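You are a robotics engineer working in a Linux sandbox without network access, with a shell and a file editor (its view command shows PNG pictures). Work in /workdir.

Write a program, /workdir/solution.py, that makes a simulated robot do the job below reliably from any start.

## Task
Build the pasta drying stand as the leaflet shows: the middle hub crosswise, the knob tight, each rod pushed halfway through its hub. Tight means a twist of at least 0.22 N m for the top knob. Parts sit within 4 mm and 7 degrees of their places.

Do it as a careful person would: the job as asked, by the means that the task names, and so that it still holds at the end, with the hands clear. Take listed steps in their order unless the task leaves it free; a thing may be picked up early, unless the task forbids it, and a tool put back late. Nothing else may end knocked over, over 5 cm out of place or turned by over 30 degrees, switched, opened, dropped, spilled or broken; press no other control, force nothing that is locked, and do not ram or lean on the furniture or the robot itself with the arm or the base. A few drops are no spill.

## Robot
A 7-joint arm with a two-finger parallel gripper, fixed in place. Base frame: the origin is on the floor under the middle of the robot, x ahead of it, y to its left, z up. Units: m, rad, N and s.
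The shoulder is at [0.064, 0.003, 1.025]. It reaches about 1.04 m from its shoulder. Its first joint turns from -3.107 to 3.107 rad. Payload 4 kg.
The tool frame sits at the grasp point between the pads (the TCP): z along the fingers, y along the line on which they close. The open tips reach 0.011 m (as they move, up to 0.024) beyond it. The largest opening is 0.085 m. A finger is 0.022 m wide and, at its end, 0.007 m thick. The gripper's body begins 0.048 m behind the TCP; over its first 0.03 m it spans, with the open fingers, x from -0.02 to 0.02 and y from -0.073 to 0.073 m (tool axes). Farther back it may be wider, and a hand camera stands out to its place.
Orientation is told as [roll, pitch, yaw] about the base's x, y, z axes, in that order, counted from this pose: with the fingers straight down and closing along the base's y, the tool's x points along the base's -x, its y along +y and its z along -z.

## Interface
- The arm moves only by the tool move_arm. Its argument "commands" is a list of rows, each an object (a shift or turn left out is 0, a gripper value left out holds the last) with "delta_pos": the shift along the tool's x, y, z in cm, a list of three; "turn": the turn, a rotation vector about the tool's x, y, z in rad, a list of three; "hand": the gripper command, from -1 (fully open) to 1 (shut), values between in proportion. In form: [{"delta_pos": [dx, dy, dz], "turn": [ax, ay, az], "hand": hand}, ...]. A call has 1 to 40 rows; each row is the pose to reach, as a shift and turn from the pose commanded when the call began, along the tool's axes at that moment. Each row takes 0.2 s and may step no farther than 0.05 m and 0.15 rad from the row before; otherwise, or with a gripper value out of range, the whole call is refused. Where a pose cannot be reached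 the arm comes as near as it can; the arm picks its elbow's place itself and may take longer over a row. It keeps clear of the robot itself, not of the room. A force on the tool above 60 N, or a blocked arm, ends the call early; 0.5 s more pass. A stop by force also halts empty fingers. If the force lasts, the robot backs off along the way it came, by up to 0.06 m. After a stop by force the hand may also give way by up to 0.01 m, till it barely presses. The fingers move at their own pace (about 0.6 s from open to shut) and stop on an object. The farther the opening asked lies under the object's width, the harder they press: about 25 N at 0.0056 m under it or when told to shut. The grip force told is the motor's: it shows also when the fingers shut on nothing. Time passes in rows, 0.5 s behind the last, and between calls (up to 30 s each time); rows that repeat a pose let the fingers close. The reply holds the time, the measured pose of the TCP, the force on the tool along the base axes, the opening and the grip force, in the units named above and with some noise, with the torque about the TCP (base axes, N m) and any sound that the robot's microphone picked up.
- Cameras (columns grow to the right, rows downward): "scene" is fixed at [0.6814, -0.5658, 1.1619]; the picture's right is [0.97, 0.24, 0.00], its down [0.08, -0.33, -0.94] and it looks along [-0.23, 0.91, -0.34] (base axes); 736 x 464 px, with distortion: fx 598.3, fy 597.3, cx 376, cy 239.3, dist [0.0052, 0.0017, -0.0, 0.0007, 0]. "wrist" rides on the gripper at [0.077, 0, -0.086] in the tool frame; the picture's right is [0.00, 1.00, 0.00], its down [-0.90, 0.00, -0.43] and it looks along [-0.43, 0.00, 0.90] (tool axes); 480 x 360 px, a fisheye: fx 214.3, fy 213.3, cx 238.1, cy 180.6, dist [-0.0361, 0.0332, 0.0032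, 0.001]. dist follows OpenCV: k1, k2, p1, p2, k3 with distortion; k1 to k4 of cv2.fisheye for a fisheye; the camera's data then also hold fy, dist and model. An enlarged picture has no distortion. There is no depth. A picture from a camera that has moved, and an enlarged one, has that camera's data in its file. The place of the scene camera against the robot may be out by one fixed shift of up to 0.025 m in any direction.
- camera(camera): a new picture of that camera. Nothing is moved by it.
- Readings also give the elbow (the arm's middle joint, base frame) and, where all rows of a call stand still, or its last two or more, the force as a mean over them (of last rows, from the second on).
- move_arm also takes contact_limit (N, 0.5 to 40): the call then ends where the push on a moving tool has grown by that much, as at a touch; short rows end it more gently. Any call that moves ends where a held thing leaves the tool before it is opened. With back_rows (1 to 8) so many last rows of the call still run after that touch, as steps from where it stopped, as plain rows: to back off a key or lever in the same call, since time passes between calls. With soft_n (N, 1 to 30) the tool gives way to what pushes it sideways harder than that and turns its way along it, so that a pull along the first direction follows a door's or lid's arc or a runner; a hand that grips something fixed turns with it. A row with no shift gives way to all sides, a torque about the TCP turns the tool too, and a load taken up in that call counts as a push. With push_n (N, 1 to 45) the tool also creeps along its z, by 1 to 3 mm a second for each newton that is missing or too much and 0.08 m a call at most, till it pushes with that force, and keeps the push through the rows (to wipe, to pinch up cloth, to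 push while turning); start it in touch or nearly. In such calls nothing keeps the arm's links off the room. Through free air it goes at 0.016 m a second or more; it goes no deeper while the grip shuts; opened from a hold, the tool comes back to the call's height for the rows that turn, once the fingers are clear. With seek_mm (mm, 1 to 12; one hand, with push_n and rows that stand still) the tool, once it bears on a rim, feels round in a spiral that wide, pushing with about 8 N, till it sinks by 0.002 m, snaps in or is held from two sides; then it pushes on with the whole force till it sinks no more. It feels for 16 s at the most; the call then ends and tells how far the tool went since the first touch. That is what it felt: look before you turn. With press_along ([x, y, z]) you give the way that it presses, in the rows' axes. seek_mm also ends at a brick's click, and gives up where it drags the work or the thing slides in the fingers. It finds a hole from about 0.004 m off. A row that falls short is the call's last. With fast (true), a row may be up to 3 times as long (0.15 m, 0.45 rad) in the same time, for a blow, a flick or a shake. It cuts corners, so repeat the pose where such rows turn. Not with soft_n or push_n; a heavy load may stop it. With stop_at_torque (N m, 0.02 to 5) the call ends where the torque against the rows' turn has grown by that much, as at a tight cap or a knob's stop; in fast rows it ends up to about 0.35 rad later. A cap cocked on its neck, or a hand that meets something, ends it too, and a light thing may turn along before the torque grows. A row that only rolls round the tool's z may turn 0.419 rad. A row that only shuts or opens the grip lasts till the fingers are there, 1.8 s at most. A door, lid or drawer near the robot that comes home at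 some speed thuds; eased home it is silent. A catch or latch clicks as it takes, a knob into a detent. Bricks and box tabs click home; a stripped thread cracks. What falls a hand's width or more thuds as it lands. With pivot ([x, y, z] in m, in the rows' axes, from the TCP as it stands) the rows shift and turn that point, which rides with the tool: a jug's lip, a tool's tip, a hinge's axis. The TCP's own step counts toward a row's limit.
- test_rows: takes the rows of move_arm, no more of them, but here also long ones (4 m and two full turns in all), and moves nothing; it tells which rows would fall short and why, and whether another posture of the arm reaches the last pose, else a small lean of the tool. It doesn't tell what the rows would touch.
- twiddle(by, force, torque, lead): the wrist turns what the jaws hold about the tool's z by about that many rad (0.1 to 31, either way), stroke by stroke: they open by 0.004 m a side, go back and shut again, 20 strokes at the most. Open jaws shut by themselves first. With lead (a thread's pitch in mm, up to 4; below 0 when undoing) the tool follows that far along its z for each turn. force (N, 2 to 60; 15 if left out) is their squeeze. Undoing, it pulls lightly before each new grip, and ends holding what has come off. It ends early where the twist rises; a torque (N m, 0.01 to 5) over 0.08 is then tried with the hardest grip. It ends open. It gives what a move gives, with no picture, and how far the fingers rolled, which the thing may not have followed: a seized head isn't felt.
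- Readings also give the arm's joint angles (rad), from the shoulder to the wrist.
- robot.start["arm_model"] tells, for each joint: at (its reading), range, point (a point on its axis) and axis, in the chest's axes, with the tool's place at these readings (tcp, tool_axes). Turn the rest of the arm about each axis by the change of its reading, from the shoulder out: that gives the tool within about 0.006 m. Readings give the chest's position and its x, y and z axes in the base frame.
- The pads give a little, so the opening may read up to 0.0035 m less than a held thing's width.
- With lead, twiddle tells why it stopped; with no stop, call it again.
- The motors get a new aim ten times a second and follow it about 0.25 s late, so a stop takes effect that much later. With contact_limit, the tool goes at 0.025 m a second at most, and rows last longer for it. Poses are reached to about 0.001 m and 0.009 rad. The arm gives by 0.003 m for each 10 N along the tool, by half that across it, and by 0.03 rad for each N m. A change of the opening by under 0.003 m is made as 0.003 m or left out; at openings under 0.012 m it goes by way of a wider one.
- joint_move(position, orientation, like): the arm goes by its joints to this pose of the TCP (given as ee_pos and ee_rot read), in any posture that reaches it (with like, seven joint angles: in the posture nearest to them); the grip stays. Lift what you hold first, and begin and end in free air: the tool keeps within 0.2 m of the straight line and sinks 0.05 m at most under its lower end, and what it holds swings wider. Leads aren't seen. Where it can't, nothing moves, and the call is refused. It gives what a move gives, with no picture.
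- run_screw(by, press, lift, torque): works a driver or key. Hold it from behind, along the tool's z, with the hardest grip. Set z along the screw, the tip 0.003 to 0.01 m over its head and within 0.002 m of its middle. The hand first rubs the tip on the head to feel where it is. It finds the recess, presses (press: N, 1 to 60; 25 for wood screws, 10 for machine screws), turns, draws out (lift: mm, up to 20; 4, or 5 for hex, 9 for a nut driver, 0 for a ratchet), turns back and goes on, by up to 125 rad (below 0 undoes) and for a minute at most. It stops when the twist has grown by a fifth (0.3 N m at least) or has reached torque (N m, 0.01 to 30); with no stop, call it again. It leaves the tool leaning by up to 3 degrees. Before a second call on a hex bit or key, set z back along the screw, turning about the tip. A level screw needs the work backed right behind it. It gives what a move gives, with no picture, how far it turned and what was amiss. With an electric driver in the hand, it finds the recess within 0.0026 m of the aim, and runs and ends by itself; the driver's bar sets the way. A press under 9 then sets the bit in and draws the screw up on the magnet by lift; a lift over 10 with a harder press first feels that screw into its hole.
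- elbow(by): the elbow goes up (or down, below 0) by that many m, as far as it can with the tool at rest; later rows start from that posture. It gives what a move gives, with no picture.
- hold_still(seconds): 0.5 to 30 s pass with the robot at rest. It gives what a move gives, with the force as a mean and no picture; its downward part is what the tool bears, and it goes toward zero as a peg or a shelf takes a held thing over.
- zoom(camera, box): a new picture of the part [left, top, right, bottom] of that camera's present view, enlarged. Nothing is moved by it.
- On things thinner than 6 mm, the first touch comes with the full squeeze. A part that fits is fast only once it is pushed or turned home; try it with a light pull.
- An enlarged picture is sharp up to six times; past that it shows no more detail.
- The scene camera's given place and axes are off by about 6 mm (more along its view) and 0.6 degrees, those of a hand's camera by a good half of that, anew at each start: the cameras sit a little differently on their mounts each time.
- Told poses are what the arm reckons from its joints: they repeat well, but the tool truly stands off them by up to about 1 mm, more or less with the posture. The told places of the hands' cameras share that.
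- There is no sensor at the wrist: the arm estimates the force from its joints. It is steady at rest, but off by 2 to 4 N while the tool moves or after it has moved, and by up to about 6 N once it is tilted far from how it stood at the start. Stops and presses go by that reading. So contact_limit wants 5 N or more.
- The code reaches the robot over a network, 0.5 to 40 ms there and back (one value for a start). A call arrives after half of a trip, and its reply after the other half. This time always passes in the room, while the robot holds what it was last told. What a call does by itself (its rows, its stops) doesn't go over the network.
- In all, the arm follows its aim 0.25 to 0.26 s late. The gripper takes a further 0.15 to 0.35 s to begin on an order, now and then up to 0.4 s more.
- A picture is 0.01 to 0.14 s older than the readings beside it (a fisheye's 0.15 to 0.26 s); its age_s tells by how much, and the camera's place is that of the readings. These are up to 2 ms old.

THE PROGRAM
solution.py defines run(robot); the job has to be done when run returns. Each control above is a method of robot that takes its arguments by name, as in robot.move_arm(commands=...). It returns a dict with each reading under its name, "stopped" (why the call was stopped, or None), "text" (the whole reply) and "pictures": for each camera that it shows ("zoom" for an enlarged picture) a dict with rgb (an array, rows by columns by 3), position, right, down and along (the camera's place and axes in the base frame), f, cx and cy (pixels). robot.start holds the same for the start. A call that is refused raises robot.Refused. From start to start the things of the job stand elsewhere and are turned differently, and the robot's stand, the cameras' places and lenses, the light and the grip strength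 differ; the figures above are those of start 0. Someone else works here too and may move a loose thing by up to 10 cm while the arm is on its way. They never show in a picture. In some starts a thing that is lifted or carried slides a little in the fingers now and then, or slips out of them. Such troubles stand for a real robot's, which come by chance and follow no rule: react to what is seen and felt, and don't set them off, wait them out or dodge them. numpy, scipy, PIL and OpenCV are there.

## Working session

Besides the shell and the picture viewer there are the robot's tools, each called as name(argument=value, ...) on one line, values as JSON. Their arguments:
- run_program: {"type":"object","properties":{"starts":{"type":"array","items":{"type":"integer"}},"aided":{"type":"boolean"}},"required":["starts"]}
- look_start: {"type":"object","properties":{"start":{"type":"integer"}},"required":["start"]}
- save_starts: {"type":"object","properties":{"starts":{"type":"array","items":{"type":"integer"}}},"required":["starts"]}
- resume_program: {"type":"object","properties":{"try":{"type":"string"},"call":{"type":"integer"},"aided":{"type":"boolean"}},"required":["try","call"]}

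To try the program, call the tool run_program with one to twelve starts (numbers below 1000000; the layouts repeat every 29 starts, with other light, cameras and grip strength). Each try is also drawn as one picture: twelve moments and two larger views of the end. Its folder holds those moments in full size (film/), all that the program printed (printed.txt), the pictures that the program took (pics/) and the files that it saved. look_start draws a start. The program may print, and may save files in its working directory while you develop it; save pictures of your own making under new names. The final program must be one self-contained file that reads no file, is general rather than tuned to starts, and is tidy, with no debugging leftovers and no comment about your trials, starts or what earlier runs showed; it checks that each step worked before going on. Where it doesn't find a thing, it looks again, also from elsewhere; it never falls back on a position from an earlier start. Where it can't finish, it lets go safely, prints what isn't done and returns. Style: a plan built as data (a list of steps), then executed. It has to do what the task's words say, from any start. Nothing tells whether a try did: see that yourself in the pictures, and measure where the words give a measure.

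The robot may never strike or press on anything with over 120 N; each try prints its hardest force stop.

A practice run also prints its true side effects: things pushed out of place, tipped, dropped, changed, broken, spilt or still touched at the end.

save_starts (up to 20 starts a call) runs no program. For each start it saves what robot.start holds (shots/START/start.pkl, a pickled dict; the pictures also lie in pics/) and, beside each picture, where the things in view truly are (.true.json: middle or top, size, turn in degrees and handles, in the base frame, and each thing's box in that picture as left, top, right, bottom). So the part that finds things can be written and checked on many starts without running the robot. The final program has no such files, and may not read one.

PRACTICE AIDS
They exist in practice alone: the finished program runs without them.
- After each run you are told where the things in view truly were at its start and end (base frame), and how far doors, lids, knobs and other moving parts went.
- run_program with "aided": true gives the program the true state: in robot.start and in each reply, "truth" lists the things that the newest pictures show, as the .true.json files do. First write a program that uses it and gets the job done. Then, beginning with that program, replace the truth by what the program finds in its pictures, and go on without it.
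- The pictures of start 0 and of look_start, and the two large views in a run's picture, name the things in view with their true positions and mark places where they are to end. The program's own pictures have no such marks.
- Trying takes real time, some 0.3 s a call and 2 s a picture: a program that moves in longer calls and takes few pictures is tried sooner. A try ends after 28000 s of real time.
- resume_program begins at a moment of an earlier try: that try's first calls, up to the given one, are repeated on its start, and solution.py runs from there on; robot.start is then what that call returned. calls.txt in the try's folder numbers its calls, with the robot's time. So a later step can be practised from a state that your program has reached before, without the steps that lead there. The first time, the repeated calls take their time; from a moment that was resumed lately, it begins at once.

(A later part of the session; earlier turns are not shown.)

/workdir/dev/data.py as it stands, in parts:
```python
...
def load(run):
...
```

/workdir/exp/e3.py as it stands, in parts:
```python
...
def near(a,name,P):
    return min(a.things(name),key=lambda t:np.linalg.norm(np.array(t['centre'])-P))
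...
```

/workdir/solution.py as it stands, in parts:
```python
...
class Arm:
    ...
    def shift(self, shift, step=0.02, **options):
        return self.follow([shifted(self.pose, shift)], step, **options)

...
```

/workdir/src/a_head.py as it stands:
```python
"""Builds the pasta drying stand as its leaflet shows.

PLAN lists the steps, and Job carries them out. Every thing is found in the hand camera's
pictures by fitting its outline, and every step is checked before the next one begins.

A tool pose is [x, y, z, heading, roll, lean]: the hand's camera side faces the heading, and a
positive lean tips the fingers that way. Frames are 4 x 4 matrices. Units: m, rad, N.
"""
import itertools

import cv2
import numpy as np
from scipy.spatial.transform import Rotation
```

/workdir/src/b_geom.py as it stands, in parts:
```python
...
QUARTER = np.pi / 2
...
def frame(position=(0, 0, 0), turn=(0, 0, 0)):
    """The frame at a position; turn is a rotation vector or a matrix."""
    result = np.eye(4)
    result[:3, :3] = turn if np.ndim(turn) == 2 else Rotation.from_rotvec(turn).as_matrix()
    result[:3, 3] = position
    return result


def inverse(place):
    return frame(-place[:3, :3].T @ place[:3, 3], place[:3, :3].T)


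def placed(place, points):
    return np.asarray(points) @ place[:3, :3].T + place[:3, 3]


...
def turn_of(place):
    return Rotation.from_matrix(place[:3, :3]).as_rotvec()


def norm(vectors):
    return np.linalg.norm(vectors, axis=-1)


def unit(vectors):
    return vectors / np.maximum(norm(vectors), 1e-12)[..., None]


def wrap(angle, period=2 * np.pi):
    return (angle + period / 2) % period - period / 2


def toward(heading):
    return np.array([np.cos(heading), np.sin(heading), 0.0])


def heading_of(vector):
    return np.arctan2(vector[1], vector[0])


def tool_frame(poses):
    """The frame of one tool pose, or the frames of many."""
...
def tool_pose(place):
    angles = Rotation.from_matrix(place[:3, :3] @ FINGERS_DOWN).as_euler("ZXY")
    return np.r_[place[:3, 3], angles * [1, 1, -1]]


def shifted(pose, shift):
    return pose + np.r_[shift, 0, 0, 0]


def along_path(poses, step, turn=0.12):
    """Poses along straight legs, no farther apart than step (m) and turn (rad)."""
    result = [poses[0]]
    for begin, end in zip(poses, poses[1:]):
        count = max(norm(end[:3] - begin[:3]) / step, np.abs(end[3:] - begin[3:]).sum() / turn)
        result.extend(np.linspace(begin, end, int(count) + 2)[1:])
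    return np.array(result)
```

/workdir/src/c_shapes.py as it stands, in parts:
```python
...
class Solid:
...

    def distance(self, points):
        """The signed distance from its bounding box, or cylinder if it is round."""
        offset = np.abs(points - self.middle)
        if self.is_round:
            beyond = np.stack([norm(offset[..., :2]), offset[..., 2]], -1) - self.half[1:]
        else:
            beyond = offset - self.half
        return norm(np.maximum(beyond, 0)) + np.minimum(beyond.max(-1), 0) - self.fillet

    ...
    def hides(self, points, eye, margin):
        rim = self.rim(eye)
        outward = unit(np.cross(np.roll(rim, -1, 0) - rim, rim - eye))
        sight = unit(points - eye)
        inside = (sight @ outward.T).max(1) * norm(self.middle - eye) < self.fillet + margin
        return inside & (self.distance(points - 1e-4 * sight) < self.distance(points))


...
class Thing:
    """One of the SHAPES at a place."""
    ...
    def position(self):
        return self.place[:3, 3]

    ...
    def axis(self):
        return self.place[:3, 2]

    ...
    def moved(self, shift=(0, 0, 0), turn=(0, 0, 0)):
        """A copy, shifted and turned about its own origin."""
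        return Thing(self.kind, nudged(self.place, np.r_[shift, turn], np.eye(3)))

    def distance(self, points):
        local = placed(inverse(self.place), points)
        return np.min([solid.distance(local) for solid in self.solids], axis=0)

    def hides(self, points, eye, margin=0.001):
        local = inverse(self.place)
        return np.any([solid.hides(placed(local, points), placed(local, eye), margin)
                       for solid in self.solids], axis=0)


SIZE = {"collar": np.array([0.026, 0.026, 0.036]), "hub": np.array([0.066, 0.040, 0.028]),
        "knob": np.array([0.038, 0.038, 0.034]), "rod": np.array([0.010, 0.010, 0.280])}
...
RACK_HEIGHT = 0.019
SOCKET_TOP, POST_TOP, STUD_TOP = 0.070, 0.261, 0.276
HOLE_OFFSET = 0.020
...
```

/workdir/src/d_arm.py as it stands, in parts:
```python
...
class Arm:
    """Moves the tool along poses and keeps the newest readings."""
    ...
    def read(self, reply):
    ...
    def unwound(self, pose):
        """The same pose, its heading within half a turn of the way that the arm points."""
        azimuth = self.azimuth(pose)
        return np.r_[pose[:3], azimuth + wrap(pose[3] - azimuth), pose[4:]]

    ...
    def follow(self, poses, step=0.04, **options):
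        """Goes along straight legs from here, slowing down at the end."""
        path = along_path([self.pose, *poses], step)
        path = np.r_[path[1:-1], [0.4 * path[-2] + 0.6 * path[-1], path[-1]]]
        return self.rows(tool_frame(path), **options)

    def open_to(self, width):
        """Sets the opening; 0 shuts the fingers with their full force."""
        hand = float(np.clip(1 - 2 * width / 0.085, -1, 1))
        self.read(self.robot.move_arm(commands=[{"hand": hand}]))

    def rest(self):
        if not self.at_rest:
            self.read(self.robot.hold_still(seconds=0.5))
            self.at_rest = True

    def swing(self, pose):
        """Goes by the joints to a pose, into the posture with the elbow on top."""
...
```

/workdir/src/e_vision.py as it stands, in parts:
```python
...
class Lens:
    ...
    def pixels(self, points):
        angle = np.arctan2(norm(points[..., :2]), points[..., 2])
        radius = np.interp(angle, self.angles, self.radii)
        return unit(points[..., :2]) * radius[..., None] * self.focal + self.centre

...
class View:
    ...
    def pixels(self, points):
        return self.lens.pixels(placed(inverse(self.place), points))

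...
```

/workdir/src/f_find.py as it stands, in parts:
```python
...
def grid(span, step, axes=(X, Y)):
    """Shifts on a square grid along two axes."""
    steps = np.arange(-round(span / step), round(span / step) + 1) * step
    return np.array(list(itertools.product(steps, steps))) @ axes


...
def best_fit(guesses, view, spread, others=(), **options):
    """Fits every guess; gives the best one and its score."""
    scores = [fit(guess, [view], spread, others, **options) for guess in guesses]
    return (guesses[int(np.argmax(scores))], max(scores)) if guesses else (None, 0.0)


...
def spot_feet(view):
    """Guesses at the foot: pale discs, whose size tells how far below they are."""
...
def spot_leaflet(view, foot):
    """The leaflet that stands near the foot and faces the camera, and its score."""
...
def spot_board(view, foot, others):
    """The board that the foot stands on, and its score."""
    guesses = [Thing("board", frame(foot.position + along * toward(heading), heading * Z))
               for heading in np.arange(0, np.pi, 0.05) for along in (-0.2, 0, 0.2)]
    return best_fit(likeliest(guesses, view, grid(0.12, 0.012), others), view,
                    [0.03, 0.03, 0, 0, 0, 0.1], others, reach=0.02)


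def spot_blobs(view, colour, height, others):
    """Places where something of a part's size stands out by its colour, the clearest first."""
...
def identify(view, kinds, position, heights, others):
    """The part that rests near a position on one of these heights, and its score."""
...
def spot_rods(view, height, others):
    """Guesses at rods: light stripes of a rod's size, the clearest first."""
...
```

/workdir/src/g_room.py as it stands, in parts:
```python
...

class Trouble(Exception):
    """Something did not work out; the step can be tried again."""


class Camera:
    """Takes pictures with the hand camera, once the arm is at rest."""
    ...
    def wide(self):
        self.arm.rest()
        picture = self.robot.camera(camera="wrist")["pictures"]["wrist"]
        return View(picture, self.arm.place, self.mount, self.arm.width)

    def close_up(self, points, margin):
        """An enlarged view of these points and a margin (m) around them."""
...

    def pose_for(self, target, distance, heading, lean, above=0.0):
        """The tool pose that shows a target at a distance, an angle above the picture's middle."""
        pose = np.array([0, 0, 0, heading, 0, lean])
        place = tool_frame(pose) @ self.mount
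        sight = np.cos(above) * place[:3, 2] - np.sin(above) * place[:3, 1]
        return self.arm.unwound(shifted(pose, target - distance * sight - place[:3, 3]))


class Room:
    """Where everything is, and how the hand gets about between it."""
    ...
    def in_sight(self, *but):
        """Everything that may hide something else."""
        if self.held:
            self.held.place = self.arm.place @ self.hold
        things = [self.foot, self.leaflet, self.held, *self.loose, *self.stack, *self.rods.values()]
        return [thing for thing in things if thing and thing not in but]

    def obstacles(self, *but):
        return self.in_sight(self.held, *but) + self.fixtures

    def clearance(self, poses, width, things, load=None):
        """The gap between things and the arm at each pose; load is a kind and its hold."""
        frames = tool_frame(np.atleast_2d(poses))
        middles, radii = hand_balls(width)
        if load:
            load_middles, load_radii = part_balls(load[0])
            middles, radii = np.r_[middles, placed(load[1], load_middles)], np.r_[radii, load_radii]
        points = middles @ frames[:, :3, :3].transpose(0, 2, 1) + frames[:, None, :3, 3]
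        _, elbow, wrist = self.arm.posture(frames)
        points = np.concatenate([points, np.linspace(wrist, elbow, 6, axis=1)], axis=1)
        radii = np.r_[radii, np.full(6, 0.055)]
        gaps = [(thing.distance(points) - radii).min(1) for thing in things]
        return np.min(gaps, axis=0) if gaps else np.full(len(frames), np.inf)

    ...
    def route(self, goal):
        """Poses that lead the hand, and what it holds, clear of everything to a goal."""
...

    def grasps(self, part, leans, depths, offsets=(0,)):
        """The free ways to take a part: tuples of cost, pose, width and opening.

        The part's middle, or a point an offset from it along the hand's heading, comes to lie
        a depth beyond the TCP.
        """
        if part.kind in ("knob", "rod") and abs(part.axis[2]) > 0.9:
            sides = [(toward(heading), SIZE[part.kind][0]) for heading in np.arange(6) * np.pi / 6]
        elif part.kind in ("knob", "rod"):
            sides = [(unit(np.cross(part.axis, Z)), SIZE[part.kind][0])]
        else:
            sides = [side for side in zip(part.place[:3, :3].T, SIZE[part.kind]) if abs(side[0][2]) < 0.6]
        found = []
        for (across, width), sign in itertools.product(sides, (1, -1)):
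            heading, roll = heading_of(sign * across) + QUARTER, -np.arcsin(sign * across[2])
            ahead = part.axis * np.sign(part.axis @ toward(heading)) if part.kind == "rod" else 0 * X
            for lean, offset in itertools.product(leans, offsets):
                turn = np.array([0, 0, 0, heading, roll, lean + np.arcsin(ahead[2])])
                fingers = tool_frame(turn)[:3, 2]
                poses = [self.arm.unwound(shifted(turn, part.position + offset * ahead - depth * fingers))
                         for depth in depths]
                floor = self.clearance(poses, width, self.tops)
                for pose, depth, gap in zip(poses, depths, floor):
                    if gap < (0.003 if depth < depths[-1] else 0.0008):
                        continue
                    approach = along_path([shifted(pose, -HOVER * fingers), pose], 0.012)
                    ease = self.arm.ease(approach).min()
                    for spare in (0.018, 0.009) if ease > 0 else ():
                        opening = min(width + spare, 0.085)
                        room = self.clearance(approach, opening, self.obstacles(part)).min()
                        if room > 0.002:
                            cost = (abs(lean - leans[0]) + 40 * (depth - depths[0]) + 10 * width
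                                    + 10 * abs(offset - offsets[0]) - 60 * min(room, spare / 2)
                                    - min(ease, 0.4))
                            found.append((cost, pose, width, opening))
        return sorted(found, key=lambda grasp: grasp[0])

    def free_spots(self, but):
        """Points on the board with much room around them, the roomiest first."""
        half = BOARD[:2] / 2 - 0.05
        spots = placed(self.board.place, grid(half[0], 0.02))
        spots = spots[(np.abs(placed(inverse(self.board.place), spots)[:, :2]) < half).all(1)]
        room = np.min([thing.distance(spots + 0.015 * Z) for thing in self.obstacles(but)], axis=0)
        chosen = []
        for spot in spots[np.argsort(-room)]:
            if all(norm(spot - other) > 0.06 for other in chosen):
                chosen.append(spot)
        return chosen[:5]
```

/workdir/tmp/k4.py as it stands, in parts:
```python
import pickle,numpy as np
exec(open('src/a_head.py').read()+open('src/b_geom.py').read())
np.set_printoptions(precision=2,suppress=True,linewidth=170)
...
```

```bash
cd /workdir && python3 - <<'E'
import re
def sub(path, old, new):
    s=open(path).read(); assert s.count(old)==1,(path,old,s.count(old)); open(path,'w').write(s.replace(old,new))
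sub('src/a_head.py','import itertools\n','import itertools\nfrom collections import namedtuple\nfrom functools import partial\n')
sub('src/b_geom.py','''def along_path(''','''def backed(pose, distance):
    """The pose, drawn back along its fingers."""
    return shifted(pose, -distance * tool_frame(pose)[:3, 2])


def along_path(''')
sub('src/d_arm.py','''    def open_to(self, width):''','''    def shift(self, vector, step=0.04, **options):
        return self.follow([shifted(self.pose, vector)], step, **options)

    def aim(self, point, target):
        """Shifts the tool till a point that rides with it lies on a target."""
        for gain in (1, 0.7, 0.7, 0.5):
            miss = target - placed(self.place, point)
            if norm(miss) > 0.0004:
                self.shift(gain * miss)

    def effort(self, pose):
        """A measure of how far away a pose is."""
        return 2 * norm(pose[:3] - self.pose[:3]) + 0.15 * np.abs(pose[3:] - self.pose[3:]).sum()

    def pose_of(self, place):
        return self.unwound(tool_pose(place))

    def open_to(self, width):''')
sub('src/g_room.py','''class Trouble(Exception):''','''HOVER = 0.055
Grasp = namedtuple("Grasp", "cost part pose hold width opening")
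Way = namedtuple("Way", "cost place poses")


class Trouble(Exception):''')
s=open('src/g_room.py').read()
a=s.index('    def grasps('); b=s.index('    def free_spots(')
s=s[:a]+'''    def grasps(self, part, leans, depths, offsets=(0,)):
        """The free ways to take a part; the first lean, depth and offset are the best.

        The part's middle, or a point of a rod an offset from it along the hand's heading, comes
        to lie a depth beyond the TCP. In its hold, a rod points ahead, and a block points up.
        """
        if part.kind in ("knob", "rod") and abs(part.axis[2]) > 0.9:
            sides = [(toward(heading), SIZE[part.kind][0]) for heading in np.arange(6) * np.pi / 6]
        elif part.kind in ("knob", "rod"):
            sides = [(unit(np.cross(part.axis, Z)), SIZE[part.kind][0])]
        else:
            sides = [side for side in zip(part.place[:3, :3].T, SIZE[part.kind]) if abs(side[0][2]) < 0.6]
        others = self.obstacles(part)
        for (across, width), sign in itertools.product(sides, (1, -1)):
            heading, roll = heading_of(sign * across) + QUARTER, -np.arcsin(sign * across[2])
            flip = part.axis @ {"rod": toward(heading), "knob": part.axis}.get(part.kind, Z) < 0
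            place = part.place @ frame(turn=flip * np.pi * X)
            ahead = place[:3, 2] * (part.kind == "rod")
            for lean, offset, depth in itertools.product(leans, offsets, depths):
                turn = np.array([0, 0, 0, heading, roll, lean + np.arcsin(ahead[2])])
                pose = self.arm.unwound(backed(shifted(turn, part.position + offset * ahead), depth))
                floor = self.clearance(pose, width, self.tops)[0]
                if floor < (0.003 if depth < depths[-1] else 0.0008):
                    continue
                approach = along_path([backed(pose, HOVER), pose], 0.012)
                ease = self.arm.ease(approach).min()
                for spare in (0.018, 0.009) if ease > 0 else ():
                    opening = min(width + spare, 0.085)
                    room = self.clearance(approach, opening, others).min()
                    if room > 0.002:
                        cost = (abs(lean - leans[0]) + 40 * (depth - depths[0]) + 10 * width
                                + 10 * abs(offset - offsets[0]) - 60 * min(room, spare / 2)
                                - min(ease, 0.4) + self.arm.effort(pose))
                        hold = inverse(tool_frame(pose)) @ place
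                        yield Grasp(cost, part, pose, hold, width, opening)
                        break

    def strain(self, poses, opening, *but):
        """A cost for the joints and the hand coming near their bounds; infinite beyond them."""
        ease = self.arm.ease(poses).min()
        room = ease > 0 and self.clearance(poses, opening, self.obstacles(*but) + self.tops).min()
        return max(0.4 - ease, 0) + 30 * max(0.012 - room, 0) if room > 0.002 else np.inf

'''+s[b:]
s=s.replace('''    def clearance(self''','''    def missing(self, kind):
        """How many parts of a kind are nowhere known."""
        return COUNT[kind] - sum(thing.kind == kind for thing in self.in_sight())

    def move_stand(self, place):
        """Notes that the foot, with all that it carries, is at a new place."""
        change = place @ inverse(self.foot.place)
        for thing in [self.foot, *self.stack, *self.rods.values()]:
            thing.place = change @ thing.place

    def clearance(self''')
s=s.replace('HOVER = 0.055\n','HOVER = 0.055\nCOUNT = {"collar": 3, "hub": 3, "knob": 1, "rod": 6}\n')
open('src/g_room.py','w').write(s)
E
cat > src/h_scout.py <<'E'


# ---------------------------------------------------------------- finding things

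LOOKING_DOWN = 0.44
CALIBRATION = [(0, 0.35, 0.35), (1.2, 0.35, 0.35), (0, 0, 0.35), (-1.2, 0.35, 0.35), (0, 0.6, 0.17)]


class Scout:
    """Moves about and looks, to keep the things of the room where they truly are."""

    def __init__(self, robot):
        self.robot, self.arm = robot, Arm(robot)
        self.camera, self.room = Camera(robot, self.arm), Room(self.arm)

    def mind_grip(self):
        """Raises Trouble if the held part has left the hand."""
        arm, room = self.arm, self.room
        if arm.stopped:
            arm.rest()
        if room.held and arm.width < SIZE[room.held.kind].min() - 0.005:
            room.held = None
            raise Trouble("the part slipped out of the fingers")

    def go(self, pose):
        arrived = self.arm.follow(self.room.route(pose))
        self.mind_grip()
        if not arrived or norm(self.arm.pose[:3] - pose[:3]) > 0.006:
            raise Trouble("the hand did not get where it should")

    def sights(self, target, distance, slant, but=()):
        """Goes to one place after another that shows a target, at a slant from straight down."""
        arm, room, tried = self.arm, self.room, []
        poses = np.array([
            self.camera.pose_for(target, far * distance, heading, lean, slant + LOOKING_DOWN - lean)
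            for far, heading, lean in itertools.product(
                (1, 1.3, 1.7), arm.pose[3] + np.arange(16) * np.pi / 8, (0.2, LOOKING_DOWN, 0.75))
            if -0.15 < slant + LOOKING_DOWN - lean < 0.62])
        eyes = (tool_frame(poses) @ self.camera.mount)[:, :3, 3]
        free = (arm.ease(poses) > 0.05) & (room.clearance(poses, arm.width, room.obstacles() + room.tops) > 0.02)
        costs = [arm.effort(pose) + 6 * norm(eye - target) for pose, eye in zip(poses, eyes)]
        for index in np.argsort(costs):
            if (free[index] and all(abs(wrap(poses[index, 3] - heading)) > 0.9 for heading in tried)
                    and not any(thing.hides(target[None], eyes[index], 0.01)[0]
                                for thing in room.in_sight(room.held, *but))):
                tried.append(poses[index, 3])
                self.go(poses[index])
                yield

    def overlook(self, azimuth):
        """Goes high up, from where the camera looks straight down on the work."""
        arm = self.arm
        pose = np.r_[arm.shoulder + 0.36 * toward(azimuth) + 0.125 * Z, azimuth, 0, LOOKING_DOWN]
        if self.room.tops:
            self.go(pose)
        else:
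            arm.shift(max(pose[2] - arm.pose[2], 0) * Z)
        arm.swing(pose)

    def spot_foot(self):
        """Looks round for the foot, first where the scene camera looks."""
        scene = self.robot.start["pictures"]["scene"]
        azimuth = self.arm.azimuth(np.add(scene["position"], 0.9 * np.array(scene["along"])))
        for turn in (0, 0.6, -0.6, 1.2, -1.2, 1.8, -1.8):
            self.overlook(azimuth + turn)
            view = self.camera.wide()
            foot, score = best_fit(spot_feet(view), view, [0.01, 0.01, 0.02, 0, 0, 0], reach=0.01)
            if score > 0.45:
                foot, score = best_fit([foot.moved(turn=yaw * Z) for yaw in np.arange(6) * np.pi / 12],
                                       self.camera.close_up(foot.position + 0.1 * Z, 0.13),
                                       [0.01, 0.01, 0.02, 0, 0, 0.1], reach=0.01)
            if score > 0.45:
                return foot, view
        raise Trouble("the foot is not to be seen")

    def calibrate(self):
        """Measures the foot, and with it the camera's place on the hand, from several sides."""
        arm, camera, foot = self.arm, self.camera, self.room.foot
        views = []
        for turn, lean, above in CALIBRATION:
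            pose = camera.pose_for(foot.position + POST_TOP * Z, 0.17,
                                   arm.azimuth(foot.position) + turn, lean, above)
            if arm.ease(pose)[0] > 0:
                self.go(pose)
                views.append(camera.close_up(foot.position + 0.04 * Z, 0.13))
        if len(views) < 2:
            raise Trouble("the foot is out of reach")
        for reach in (0.015, 0.008, 0.002):
            best, score = None, 0
            for yaw in np.arange(3) * np.pi / 6 if reach == 0.008 else (0,):
                guess, mount = foot.moved(turn=yaw * Z), views[0].mount
                match = fit(guess, views, [0.01, 0.01, 0.01, 0, 0, 0.1], reach=reach,
                            mount_spread=[0.004] * 3 + [0.007] * 3)
                if match > score:
                    best, score = guess, match
            foot.place = (best or foot).place
        if score < 0.75:
            raise Trouble("the foot's outline does not fit")
        camera.mount = views[0].mount

    def find_stand(self):
        """Finds the foot, the board that it stands on and the leaflet."""
        room = self.room
        room.foot, view = self.spot_foot()
        room.leaflet = spot_leaflet(view, room.foot)[0]
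        self.calibrate()
        yaw = heading_of(room.foot.place[:3, 0])
        yaw += round((self.arm.azimuth(room.foot.position) - yaw) / QUARTER) * QUARTER
        room.foot.place = frame(room.foot.position, yaw * Z)
        view.mount = self.camera.mount
        for _ in itertools.chain([None], self.sights(room.foot.position, 0.5, 0.2, [room.foot])):
            view = view or self.camera.wide()
            leaflet, score = spot_leaflet(view, room.foot)
            room.leaflet = leaflet if score > 0.5 else None
            room.board, score = spot_board(view, room.foot, room.in_sight())
            if score > 0.5:
                room.tops = [room.board, Thing("table", room.board.place)]
                return
            view = None
        raise Trouble("the board is not to be seen")

    def rest_heights(self):
        return self.room.foot.position[2] - np.array([0, BOARD[2]])

    def scan(self):
        """Adds the missing parts that are to be seen from here to the loose ones."""
        room, camera = self.room, self.camera
        view, level = camera.wide(), room.foot.position[2]
        for colour, kinds in (("red", ("hub", "knob")), ("pale", ("collar",))):
            spots = spot_blobs(view, colour, level + 0.022, room.in_sight())
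            for spot in [spot for spot in spots if room.board.distance(spot) < 0.2][:10]:
                wanted = [kind for kind in kinds if room.missing(kind)]
                if wanted and min(thing.distance(spot) for thing in room.in_sight()) > 0.012:
                    part, score = identify(camera.close_up(spot, 0.06), wanted, spot,
                                           self.rest_heights(), room.in_sight())
                    if score > 0.78:
                        room.loose.append(part)
        if room.missing("rod"):
            for rod in spot_rods(view, level + RACK_HEIGHT, room.in_sight())[:10]:
                if room.missing("rod") and self.measure_rod(rod) > 0.85 and all(
                        other.distance(rod.position) > 0.003 for other in room.loose):
                    room.loose.append(rod)

    def search(self, kinds):
        """Looks from one place after another, till all parts of these kinds are known."""
        arm, room = self.arm, self.room
        lengthwise = [placed(room.board.place, [x, y, 0]) for y in (0, 0.2, -0.2) for x in (-0.25, 0, 0.25)]
        nearest = sorted(lengthwise[:3], key=lambda spot: norm(spot - arm.pose[:3]))
        tours = [self.sights(spot, 0.42, 0, room.in_sight()) for spot in nearest + lengthwise[3:]]
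        for tour in tours + tours[:3]:
            if not any(map(room.missing, kinds)):
                return
            for _ in itertools.islice(tour, 1):
                self.scan()

    def measure_rod(self, rod):
        """Fits a lying rod to what the camera sees of it; gives the score."""
        others = self.room.in_sight(rod)
        view = self.camera.close_up(self.camera.in_view(rod.place), 0.02)
        return fit(rod, [view], [0.005, 0.005, 0.01, 0.03, 0.03, 0], others, rod.place[:3, :3], 0.005)

    def measure_end(self, rod, sign):
        """Slides a rod along itself till its end, ahead or behind, fits; gives the score."""
        view = self.camera.close_up(rod.position + sign * 0.135 * rod.axis, 0.025)
        guesses = [rod.moved(along * rod.axis) for along in np.arange(-4, 5) * 0.004]
        best, score = best_fit(guesses, view, [0.0005, 0.002, 0.003, 0, 0, 0], self.room.in_sight(rod),
                               axes=rod.place[:3, :3], reach=0.003)
        if score > 0.7:
            rod.place = best.place
        return score

    def look_again(self, part):
        """Measures a loose part anew; forgets it, and looks round, if it is no longer there."""
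        room = self.room
        if part.kind == "rod":
            found = self.measure_rod(part) > 0.75
        else:
            view = self.camera.close_up(part.position, 0.06)
            found = fit(part, [view], [0.003, 0.003, 0.001, 0, 0, 0.1], room.in_sight(part)) > 0.8
            if not found:
                other, score = identify(view, [part.kind], part.position, self.rest_heights(),
                                        room.in_sight(part))
                found = score > 0.72
                part.place = other.place if found else part.place
        if not found:
            room.loose.remove(part)
            self.scan()
            self.search([part.kind])
        return found

    def measure_stand(self, view):
        """Corrects the stand's place by a view of it from near."""
        room = self.room
        foot = room.foot.moved()
        score = fit(foot, [view], [0.002, 0.002, 0, 0, 0, 0.02], room.in_sight(room.foot), reach=0.003)
        if score < 0.6:
            raise Trouble("the foot is not where it was")
        room.move_stand(foot.place)
E
python3 - <<'E'
s=open('/workdir/src/g_room.py').read()
s=s.replace('''    def pose_for(self''','''    def in_view(self, place):
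        """The points along a rod at a place that lie well inside the picture, or else its middle."""
        points = placed(place, np.outer(np.linspace(-0.14, 0.14, 15), Z))
        local = placed(inverse(self.arm.place @ self.mount), points)
        inside = (np.abs(self.lens.pixels(local) / self.lens.size - 0.5) < 0.46).all(1)
        return points[inside] if inside.any() else place[:3, 3]

    def pose_for(self''')
open('/workdir/src/g_room.py','w').write(s)
E
python3 - <<'E'
import pickle,numpy as np
for s in range(29):
    st=pickle.load(open(f'/workdir/shots/{s}/start.pkl','rb')); sc=st['pictures']['scene']; p,a=np.array(sc['position']),np.array(sc['along'])
    q=p+0.9*a; r=p+a*(0.85-p[2])/a[2]
    print(s,np.round(p,2),int(np.degrees(np.arctan2(q[1],q[0]-.06))),int(np.degrees(np.arctan2(r[1],r[0]-.06))),end=' | ')
E
```

```text
0 [ 0.68 -0.57  1.16] 31 32 | 1 [-0.35  0.79  1.23] 53 54 | 2 [-0.45  0.69  1.07] 46 24 | 3 [ 0.55 -0.55  1.08] 38 43 | 4 [ 0.77 -0.74  1.27] 9 49 | 5 [-0.45  0.8   1.1 ] 56 46 | 6 [ 0.67 -0.57  1.3 ] 25 25 | 7 [-0.47  0.58  1.1 ] 52 43 | 8 [-0.37  0.53  1.28] 42 45 | 9 [ 0.68 -0.42  1.17] 45 41 | 10 [ 0.55 -0.75  1.38] 9 50 | 11 [-0.52  0.4   1.07] 57 46 | 12 [ 0.99 -0.75  1.23] 3 49 | 13 [-0.82  0.42  1.34] 94 50 | 14 [ 0.69 -0.7   1.37] 11 57 | 15 [-0.51  0.43  1.15] 51 44 | 16 [-0.37  0.79  1.28] 57 57 | 17 [-0.27  0.64  1.23] 37 35 | 18 [ 0.46 -0.41  1.24] 49 51 | 19 [-0.47  0.52  1.21] 52 42 | 20 [ 0.65 -0.39  1.07] 56 60 | 21 [ 0.78 -0.65  1.37] 15 52 | 22 [-0.37  0.41  1.26] 44 45 | 23 [ 0.55 -0.5   1.18] 35 39 | 24 [ 0.53 -0.58  1.1 ] 36 49 | 25 [ 0.54 -0.48  1.11] 51 51 | 26 [ 0.51 -0.53  1.1 ] 47 57 | 27 [-0.45  0.83  1.2 ] 64 69 | 28 [ 0.61 -0.45  1.09] 50 54 | 
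```

```bash
cd /workdir && python3 - <<'E'
def sub(path, old, new):
    s=open(path).read(); assert s.count(old)==1,(path,old,s.count(old)); open(path,'w').write(s.replace(old,new))
P='src/h_scout.py'
sub(P,'''        azimuth = self.arm.azimuth(np.add(scene["position"], 0.9 * np.array(scene["along"])))
''','''        eye, along = np.array(scene["position"]), np.array(scene["along"])
        azimuth = self.arm.azimuth(eye + along * (WORK_HEIGHT - eye[2]) / min(along[2], -0.1))
''')
sub(P,'LOOKING_DOWN = 0.44\n','WORK_HEIGHT = 0.85\nLOOKING_DOWN = 0.44\n')
s=open(P).read()
a=s.index('        for reach in (0.015, 0.008, 0.002):'); b=s.index('        if score < 0.75:')
s=s[:a]+'''        adjust = partial(fit, foot, views, [0.01, 0.01, 0.01, 0, 0, 0.1],
                         mount_spread=[0.004] * 3 + [0.007] * 3)
        adjust(reach=0.015)
        foot.place = best_fit(foot.spins(), views[0], [0.002, 0.002, 0.002, 0, 0, 0.1])[0].place
        adjust(reach=0.008)
        score = adjust(reach=0.002)
'''+s[b:]
s=s.replace('''best_fit([foot.moved(turn=yaw * Z) for yaw in np.arange(6) * np.pi / 12],
                                       self.camera.close_up(foot.position + 0.1 * Z, 0.13),''','''best_fit(foot.spins(), self.camera.close_up(foot.position + 0.1 * Z, 0.13),''')
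open(P,'w').write(s)
sub('src/c_shapes.py','''    def distance(self, points):
        local = placed(inverse(self.place), points)''','''    def spins(self):
        """Copies at all headings within a quarter turn."""
        return [self.moved(turn=yaw * Z) for yaw in np.arange(6) * QUARTER / 6]

    def distance(self, points):
        local = placed(inverse(self.place), points)''')
E
cat > src/i_hand.py <<'E'


# ---------------------------------------------------------------- handling parts

DEPTHS = (0.012, 0.016, 0.020, 0.024)
MANNERS = {"collar": dict(leans=(0.35, 0.5, 0.2), depths=DEPTHS),
           "hub": dict(leans=(0.35, 0.5, 0.2), depths=DEPTHS),
           "knob": dict(leans=(0, 0.15, 0.35), depths=(0.0085, 0.013, 0.018)),
           "rod": dict(leans=(0.44, 0.6, 0.28), depths=(0.012, 0.014), offsets=(0.02,))}
ANY_MANNER = dict(leans=(0, 0.35, -0.35, 0.7, 0.87, -0.7), depths=(0.004, 0.008, *DEPTHS))


class Hand(Scout):
    """Takes parts and lets them go. A function ways(kind, hold, width) tells where they can go."""

    def choose(self, parts, manner, ways):
        """The best grasp, of any of the parts, that leaves a way to go on; or None."""
        grasps = [grasp for part in parts for grasp in self.room.grasps(part, **manner)]
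        best, least = None, np.inf
        for grasp in sorted(grasps, key=lambda grasp: grasp.cost):
            if grasp.cost < least:
                costs = [way.cost for way in ways(grasp.part, grasp.hold, grasp.width)]
                if grasp.cost + min(costs, default=np.inf) < least:
                    best, least = grasp, grasp.cost + min(costs)
        return best

    def best_way(self, ways):
        room = self.room
        found = [way for way in ways(room.held, room.hold, self.arm.width) if way.cost < np.inf]
        return min(found, key=lambda way: way.cost + self.arm.effort(way.poses[0]) / 2, default=None)

    def feel(self, shift, limit=6, step=0.003):
        """Shifts the tool slowly; tells whether it met nothing."""
        free = self.arm.shift(shift, step, contact_limit=limit)
        self.mind_grip()
        return free

    def close_on(self, grasp):
        """Goes down from the hover onto a part and grips it."""
        arm, room = self.arm, self.room
        if arm.follow([grasp.pose], 0.006, contact_limit=8):
            arm.open_to(0)
            if -0.005 < arm.width - grasp.width < 0.003:
                miss = inverse(arm.place) @ tool_frame(grasp.pose)
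                room.held, room.hold = grasp.part, frame(miss[:3, 3] * (X + Z), turn_of(miss) * Y) @ grasp.hold
                return
            arm.open_to(grasp.opening)
        arm.follow([backed(arm.pose, HOVER)])
        raise Trouble("the fingers did not close on the part")

    def take(self, parts, manner, ways):
        """Picks up one of the parts that parts() lists; tells whether any could be taken."""
        arm, room, seen = self.arm, self.room, None
        for _ in range(10):
            grasp = self.choose([seen] if seen else parts(), manner, ways)
            if not grasp and not seen:
                return False
            if not grasp:
                seen = None
                continue
            if abs(arm.width - grasp.opening) > 0.003:
                arm.open_to(grasp.opening)
            hover = backed(grasp.pose, HOVER)
            is_near = seen and arm.effort(hover) < 0.06
            self.go(hover)
            if is_near:
                self.close_on(grasp)
                room.loose.remove(grasp.part)
                self.lift()
                return True
            seen = grasp.part if self.look_again(grasp.part) else None
        raise Trouble("the part keeps moving")

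    def lift(self):
        """Lifts the held part straight up, off the post if it is on it, and measures its hold."""
        room = self.room
        offset = placed(self.arm.place, room.hold[:3, 3]) - room.foot.position
        on_post = norm(offset[:2]) < 0.008
        self.arm.shift((STUD_TOP + 0.025 - offset[2] if on_post else 0.045) * Z, 0.02)
        self.mind_grip()

    def measure_hold(self, *also):
        """Measures how the part lies in the fingers, in a view that shows other points too."""
        arm, room = self.arm, self.room
        arm.rest()
        self.mind_grip()
        others, part, axes = room.in_sight(room.held), room.held, arm.place[:3, :3]
        points = self.camera.in_view(part.place) if part.kind == "rod" else part.corners
        view = self.camera.close_up(np.vstack([points, *also]), 0.014)
        spread = [0.002, 0.0005, 0.002, 0.005, 0.03, 0.005]
        found, score = best_fit([part.moved()], view, spread, others, axes=axes)
        if score < 0.8:
            slid = [part.moved(shift, pitch * axes[:, 1]) for pitch in (0, -0.25, 0.25)
                    for shift in grid(0.007, 0.007, axes.T[::2])]
            found, score = best_fit(slid, view, np.multiply(spread, [2, 1, 2, 1, 5, 1]), others, axes=axes)
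        if score < 0.55:
            raise Trouble("the held part is not to be made out")
        room.hold = inverse(arm.place) @ found.place
        return view

    def release(self, away=HOVER):
        """Opens the fingers a little and draws them back; gives the part, where it was let go."""
        arm, room = self.arm, self.room
        part, room.held = room.held, None
        part.place = arm.place @ room.hold
        arm.open_to(arm.width + 0.014)
        arm.follow([backed(arm.pose, away)], 0.02)
        return part

    def resting_places(self, part, hold, width):
        """The ways to put a part down: a rod on the rack, others on the board, upright if possible."""
        arm, room = self.arm, self.room
        if part.kind == "rod":
            places = [slot @ frame(turn=flip * np.pi * X) for slot in room.rack for flip in (0, 1)]
        else:
            upright = hold[:3, 2] if abs(hold[1, 2]) < 0.7 else hold[:3, 0]
            leans = wrap(np.arctan2(upright[0], -upright[2]) + np.arange(4) * QUARTER)
            turns = [(tool_frame([0, 0, 0, heading, 0, lean]) @ hold)[:3, :3]
                     for lean in leans[np.abs(leans) < 1.2] for heading in np.arange(8) * np.pi / 4]
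            places = [frame(spot + Z * np.abs(turn[2]) @ SIZE[part.kind] / 2, turn)
                      for spot in room.free_spots(part) for turn in turns]
        for place in places:
            pose = shifted(arm.pose_of(place @ inverse(hold)), 0.001 * Z)
            poses = [shifted(pose, 0.03 * Z), pose, backed(pose, HOVER)]
            up = {"rod": 1, "knob": place[2, 2]}.get(part.kind, abs(place[2, 2]))
            room_there = room.clearance(pose, width, room.in_sight(part), (part.kind, hold))[0]
            if room_there > 0.004:
                yield Way(5 * (1 - up) + room.strain(poses, width + 0.014, part), place, poses)

    def set_down(self):
        way = self.best_way(self.resting_places)
        if not way:
            raise Trouble("there is no place to put the part")
        self.go(way.poses[0])
        self.feel(way.poses[1][:3] - self.arm.pose[:3])
        self.room.loose.append(self.release())

    def fetch(self, kind, ways):
        """Gets a part into the hand so that it has a way to go on, turning it over if need be."""
        room = self.room
        if room.held and (room.held.kind != kind or not self.best_way(ways)):
            self.set_down()
        for _ in range(4):
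            if room.held:
                return
            self.search([kind])

            def parts():
                return [part for part in room.loose if part.kind == kind]

            if not self.take(parts, MANNERS[kind], ways):
                if not self.take(parts, ANY_MANNER, self.resting_places):
                    break
                self.measure_hold()
                self.set_down()
        raise Trouble(f"no {kind} can be taken")
E
cat > src/j_job.py <<'E'


# ---------------------------------------------------------------- the job

STACK = ["collar", "hub", "collar", "hub", "collar", "hub", "knob"]
KNOB_LEVEL = len(STACK) - 1
KNOB_TORQUE, KNOB_LEAD = 0.35, 1.25
ASIDE = [(0, 0), (0, 0), (1, 0), (-1, 0), (0, 1), (0, -1)]
TRIES = 8


def seat_height(level):
    heights = [SIZE[kind][2] for kind in STACK[:level + 1]]
    return SOCKET_TOP + sum(heights) - heights[-1] / 2


def rod_frame(position, way):
    return frame(position, heading_of(way) * Z) @ frame(turn=QUARTER * Y)


class Job(Hand):
    """The steps of the plan, each with its check. Every step can be begun anew after a Trouble."""

    def __init__(self, robot):
        super().__init__(robot)
        self.is_tight = False

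    # ---- getting ready

    def survey(self):
        room = self.room
        if not room.tops:
            self.find_stand()
        self.search(COUNT)
        rods = [rod for rod in room.loose if rod.kind == "rod" and abs(rod.axis[2]) < 0.05
                and rod.position[2] - room.foot.position[2] > RACK_HEIGHT - 0.006]
        room.rack = [rod.place.copy() for rod in rods]
        room.fixtures[1:] = [Thing("rails", place) for place in room.rack]

    def is_surveyed(self):
        return any(part.kind == STACK[0] for part in self.room.loose)

    # ---- collars, hubs and the knob

    def seats(self, level, part, hold, width):
        """The ways to bring a part onto the post: a pose to look from, the entry, and the end."""
        arm, room, half = self.arm, self.room, SIZE[part.kind][2] / 2
        if part.kind == "knob":
            yaws, end = np.arange(12) * np.pi / 6, STUD_TOP - 0.007 + half
        else:
            yaws = QUARTER * (np.arange(4) if part.kind == "collar" else np.array([0, 2]) + level // 2)
            end = max(seat_height(level) + 0.001, POST_TOP - 0.012 - half)
        for yaw in yaws:
            place = room.foot.place @ frame(end * Z, yaw * Z)
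            last = arm.pose_of(place @ inverse(hold))
            entry = shifted(last, (STUD_TOP + 0.005 + half - end) * Z)
            poses = [shifted(entry, 0.003 * Z - 0.045 * toward(entry[3])), entry, last]
            if abs(last[4]) < 0.3 and abs(last[5]) < 1:
                yield Way(room.strain(poses, width + 0.014), place, poses)

    def put_on_post(self, level):
        """Leads a part over the top of the post; the hand still holds it then."""
        arm, room, kind = self.arm, self.room, STACK[level]
        ways = partial(self.seats, level)
        for aside in ASIDE:
            self.fetch(kind, ways)
            self.go(self.best_way(ways).poses[0])
            self.measure_stand(self.measure_hold(room.foot.position + POST_TOP * Z))
            way = self.best_way(ways)
            if not way:
                continue
            self.go(way.poses[1])
            bottom = placed(room.hold, -SIZE[kind][2] / 2 * Z)
            rim, depth = (STUD_TOP, 0.005) if kind == "knob" else (POST_TOP, 0.008)
            mouth = placed(room.foot.place, [*np.multiply(aside, 0.0015), rim])
            if kind == "knob" or self.feel(mouth + 0.004 * Z - placed(arm.place, bottom)):
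                arm.aim(bottom, mouth + 0.004 * Z)
                self.feel(-(0.004 + depth) * Z, step=0.002)
                if placed(arm.place, bottom)[2] < mouth[2] - depth + 0.002:
                    self.feel((way.poses[2][2] - arm.pose[2]) * Z, limit=8, step=0.005)
                    return
            arm.shift((way.poses[1][2] - arm.pose[2]) * Z)
        raise Trouble("the part does not go onto the post")

    def thread(self, level):
        if len(self.room.stack) == level:
            self.put_on_post(level)
            part = self.release()
            part.place = frame(self.room.foot.position + seat_height(level) * Z,
                               heading_of(part.place[:3, 0]) * Z)
            self.room.stack.append(part)

    def is_seated(self, level):
        """Looks for the part on its seat; one that hangs higher counts as loose again."""
        room = self.room
        part = room.stack[level]
        for _ in itertools.islice(self.sights(part.position, 0.2, 0.6, room.in_sight()), 3):
            found = part.moved()
            score = fit(found, [self.camera.close_up(part.position, 0.045)],
                        [0.001, 0.001, 0.003, 0.01, 0.01, 0.05], room.in_sight(part))
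            if score > 0.6 and norm(found.position - part.position) < 0.003:
                return True
        room.stack.remove(part)
        heights = np.arange(0.006, STUD_TOP + 0.02 - seat_height(level), 0.006)
        guesses = [part.moved(height * Z) for height in heights]
        view = self.camera.close_up([guesses[0].position, guesses[-1].position], 0.04)
        found, score = best_fit(guesses, view, [0.002, 0.002, 0.005, 0.1, 0.1, 0.2], room.in_sight())
        if score > 0.7:
            room.loose.append(found)
        return False

    def measure_knob(self):
        """How far the knob is still above its seat."""
        room = self.room
        knob = room.stack[KNOB_LEVEL]
        seat = room.foot.position + seat_height(KNOB_LEVEL) * Z
        found, score = best_fit([Thing("knob", frame(seat + height * Z)) for height in (0, 0.004, 0.008)],
                                self.camera.close_up(seat, 0.035), [0.0005, 0.0005, 0.003, 0.02, 0.02, 0],
                                room.in_sight(knob))
        if score < 0.55:
            room.stack.remove(knob)
            raise Trouble("the knob is not on the post")
        knob.place = frame(np.r_[seat[:2], found.position[2]])
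        return found.position[2] - seat[2]

    def screw_knob(self):
        arm, room = self.arm, self.room
        if len(room.stack) == KNOB_LEVEL:
            self.put_on_post(KNOB_LEVEL)
            room.stack.append(self.release(away=0))
        for _ in range(8):
            gap = self.measure_knob()
            if self.is_tight and gap < 0.002:
                break
            self.grip_knob()
            arm.read(self.robot.twiddle(by=31, force=15, torque=KNOB_TORQUE, lead=KNOB_LEAD))
            self.is_tight = "torque" in (arm.stopped or "")
        else:
            self.is_tight = False
        self.leave_knob()

    def grip_knob(self):
        """Sets the open fingers round the knob, as near upright as the arm's reach lets it."""
        arm = self.arm
        point = self.room.stack[KNOB_LEVEL].position + 0.0085 * Z
        azimuth = arm.azimuth(point)
        poses = [np.r_[point, azimuth, 0, lean] for lean in np.arange(0, 0.2, 0.01)]
        pose = next((pose for pose in poses if arm.ease(pose)[0] > -0.05), poses[-1])
        if arm.width < SIZE["knob"][0] + 0.01:
            arm.open_to(SIZE["knob"][0] + 0.016)
        if norm(arm.pose[:3] - point) > 0.015:
            self.go(backed(pose, 0.035))
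        arm.follow([pose], 0.01)
        arm.aim(0 * Z, point)

    def leave_knob(self):
        arm = self.arm
        azimuth = arm.azimuth(arm.pose)
        arm.follow([np.r_[arm.pose[:3], azimuth, 0, 0.05], np.r_[arm.pose[:3] + 0.045 * Z, azimuth, 0, 0.25]])
        self.overlook(azimuth)

    def is_knob_tight(self):
        return self.is_tight and self.is_seated(KNOB_LEVEL)

    # ---- rods

    def hole(self, level, side):
        return placed(self.room.stack[level].place, side * HOLE_OFFSET * X)

    def entries(self, level, side, rod, hold, width):
        """The ways to bring a rod's tip into a hole: the pose before it, and the one at the end."""
        arm, room = self.arm, self.room
        hole, hub = self.hole(level, side), room.stack[level]
        for sign, roll in itertools.product((1, -1), (0, 0.35, -0.35)):
            way = sign * hub.place[:3, 1]
            place = rod_frame(hole - SIZE["rod"][2] / 2 * way, way) @ frame(turn=roll * Z)
            pose = arm.pose_of(place @ inverse(hold))
            poses = [shifted(pose, depth * way) for depth in (-0.034, 0.018)]
            if room.clearance(poses, width, room.obstacles(rod, hub), ("rod", hold)).min() > 0.002:
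                cost = abs(roll) + room.strain([*poses, shifted(pose, -0.05 * way)], width + 0.018, rod)
                yield Way(cost, place, poses)

    def measure_hub(self, level, view):
        """Measures a hub anew; tells how far it is from where it was."""
        hub = self.room.stack[level]
        found = hub.moved()
        score = fit(found, [view], [0.003, 0.003, 0, 0, 0, 0.05], self.room.in_sight(hub))
        return found, score

    def start_rod(self, level, side):
        """Leads a rod's tip through its hole, and lets it rest there."""
        arm, room, camera = self.arm, self.room, self.camera
        ways, hub = partial(self.entries, level, side), room.stack[level]
        for aside in ASIDE:
            self.fetch("rod", ways)
            self.go(self.best_way(ways).poses[0])
            self.measure_hold()
            found, score = self.measure_hub(level, camera.close_up(hub.corners, 0.01))
            if score < 0.55:
                raise Trouble("the hub is not where it was")
            hub.place = found.place
            way = self.best_way(ways)
            if not way:
                continue
            self.go(way.poses[0])
            tip, ahead = placed(room.hold, SIZE["rod"][2] / 2 * Z), way.place[:3, 2]
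            mouth = self.hole(level, side) - 0.02 * ahead + way.place[:3, :2] @ np.multiply(aside, 0.002)
            arm.aim(tip, mouth - 0.004 * ahead)
            if self.push_rod(level, 0.014 * ahead) and self.push_rod(level, 0.028 * ahead):
                room.rods[level, side] = self.leave_rod(level, side)
                return
            arm.follow([way.poses[0]], 0.01)
        raise Trouble("the rod does not go into its hole")

    def push_rod(self, level, shift):
        """Pushes the held rod along; tells whether it slid, and the stand stayed where it was."""
        hub = self.room.stack[level]
        if not self.feel(shift, step=0.004):
            return False
        found, score = self.measure_hub(level, self.camera.close_up(hub.corners, 0.01))
        return score > 0.5 and norm(found.position - hub.position) < 0.003

    def leave_rod(self, level, side):
        """Lets a rod go in its hole, where it droops if its middle is outside the hub."""
        rod, hole = self.release(), self.hole(level, side)
        along = (rod.position - hole) @ rod.axis
        droop = -0.03 * np.sign(along) * (abs(along) > 0.02)
        rod.place = rod_frame(hole, rod.axis) @ frame(turn=-droop * Y) @ frame(along * Z)
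        return rod

    def strokes(self, level, side, rod, hold, width):
        """The ways to push a rod toward its middle; the longer ones cost less."""
        arm, room, hole = self.arm, self.room, self.hole(level, side)
        level_place = rod_frame(hole, (tool_frame([0, 0, 0, 0, 0, 0]) @ np.eye(4))[:3, 2])
        return level_place
E
```

```text
(no output)
```

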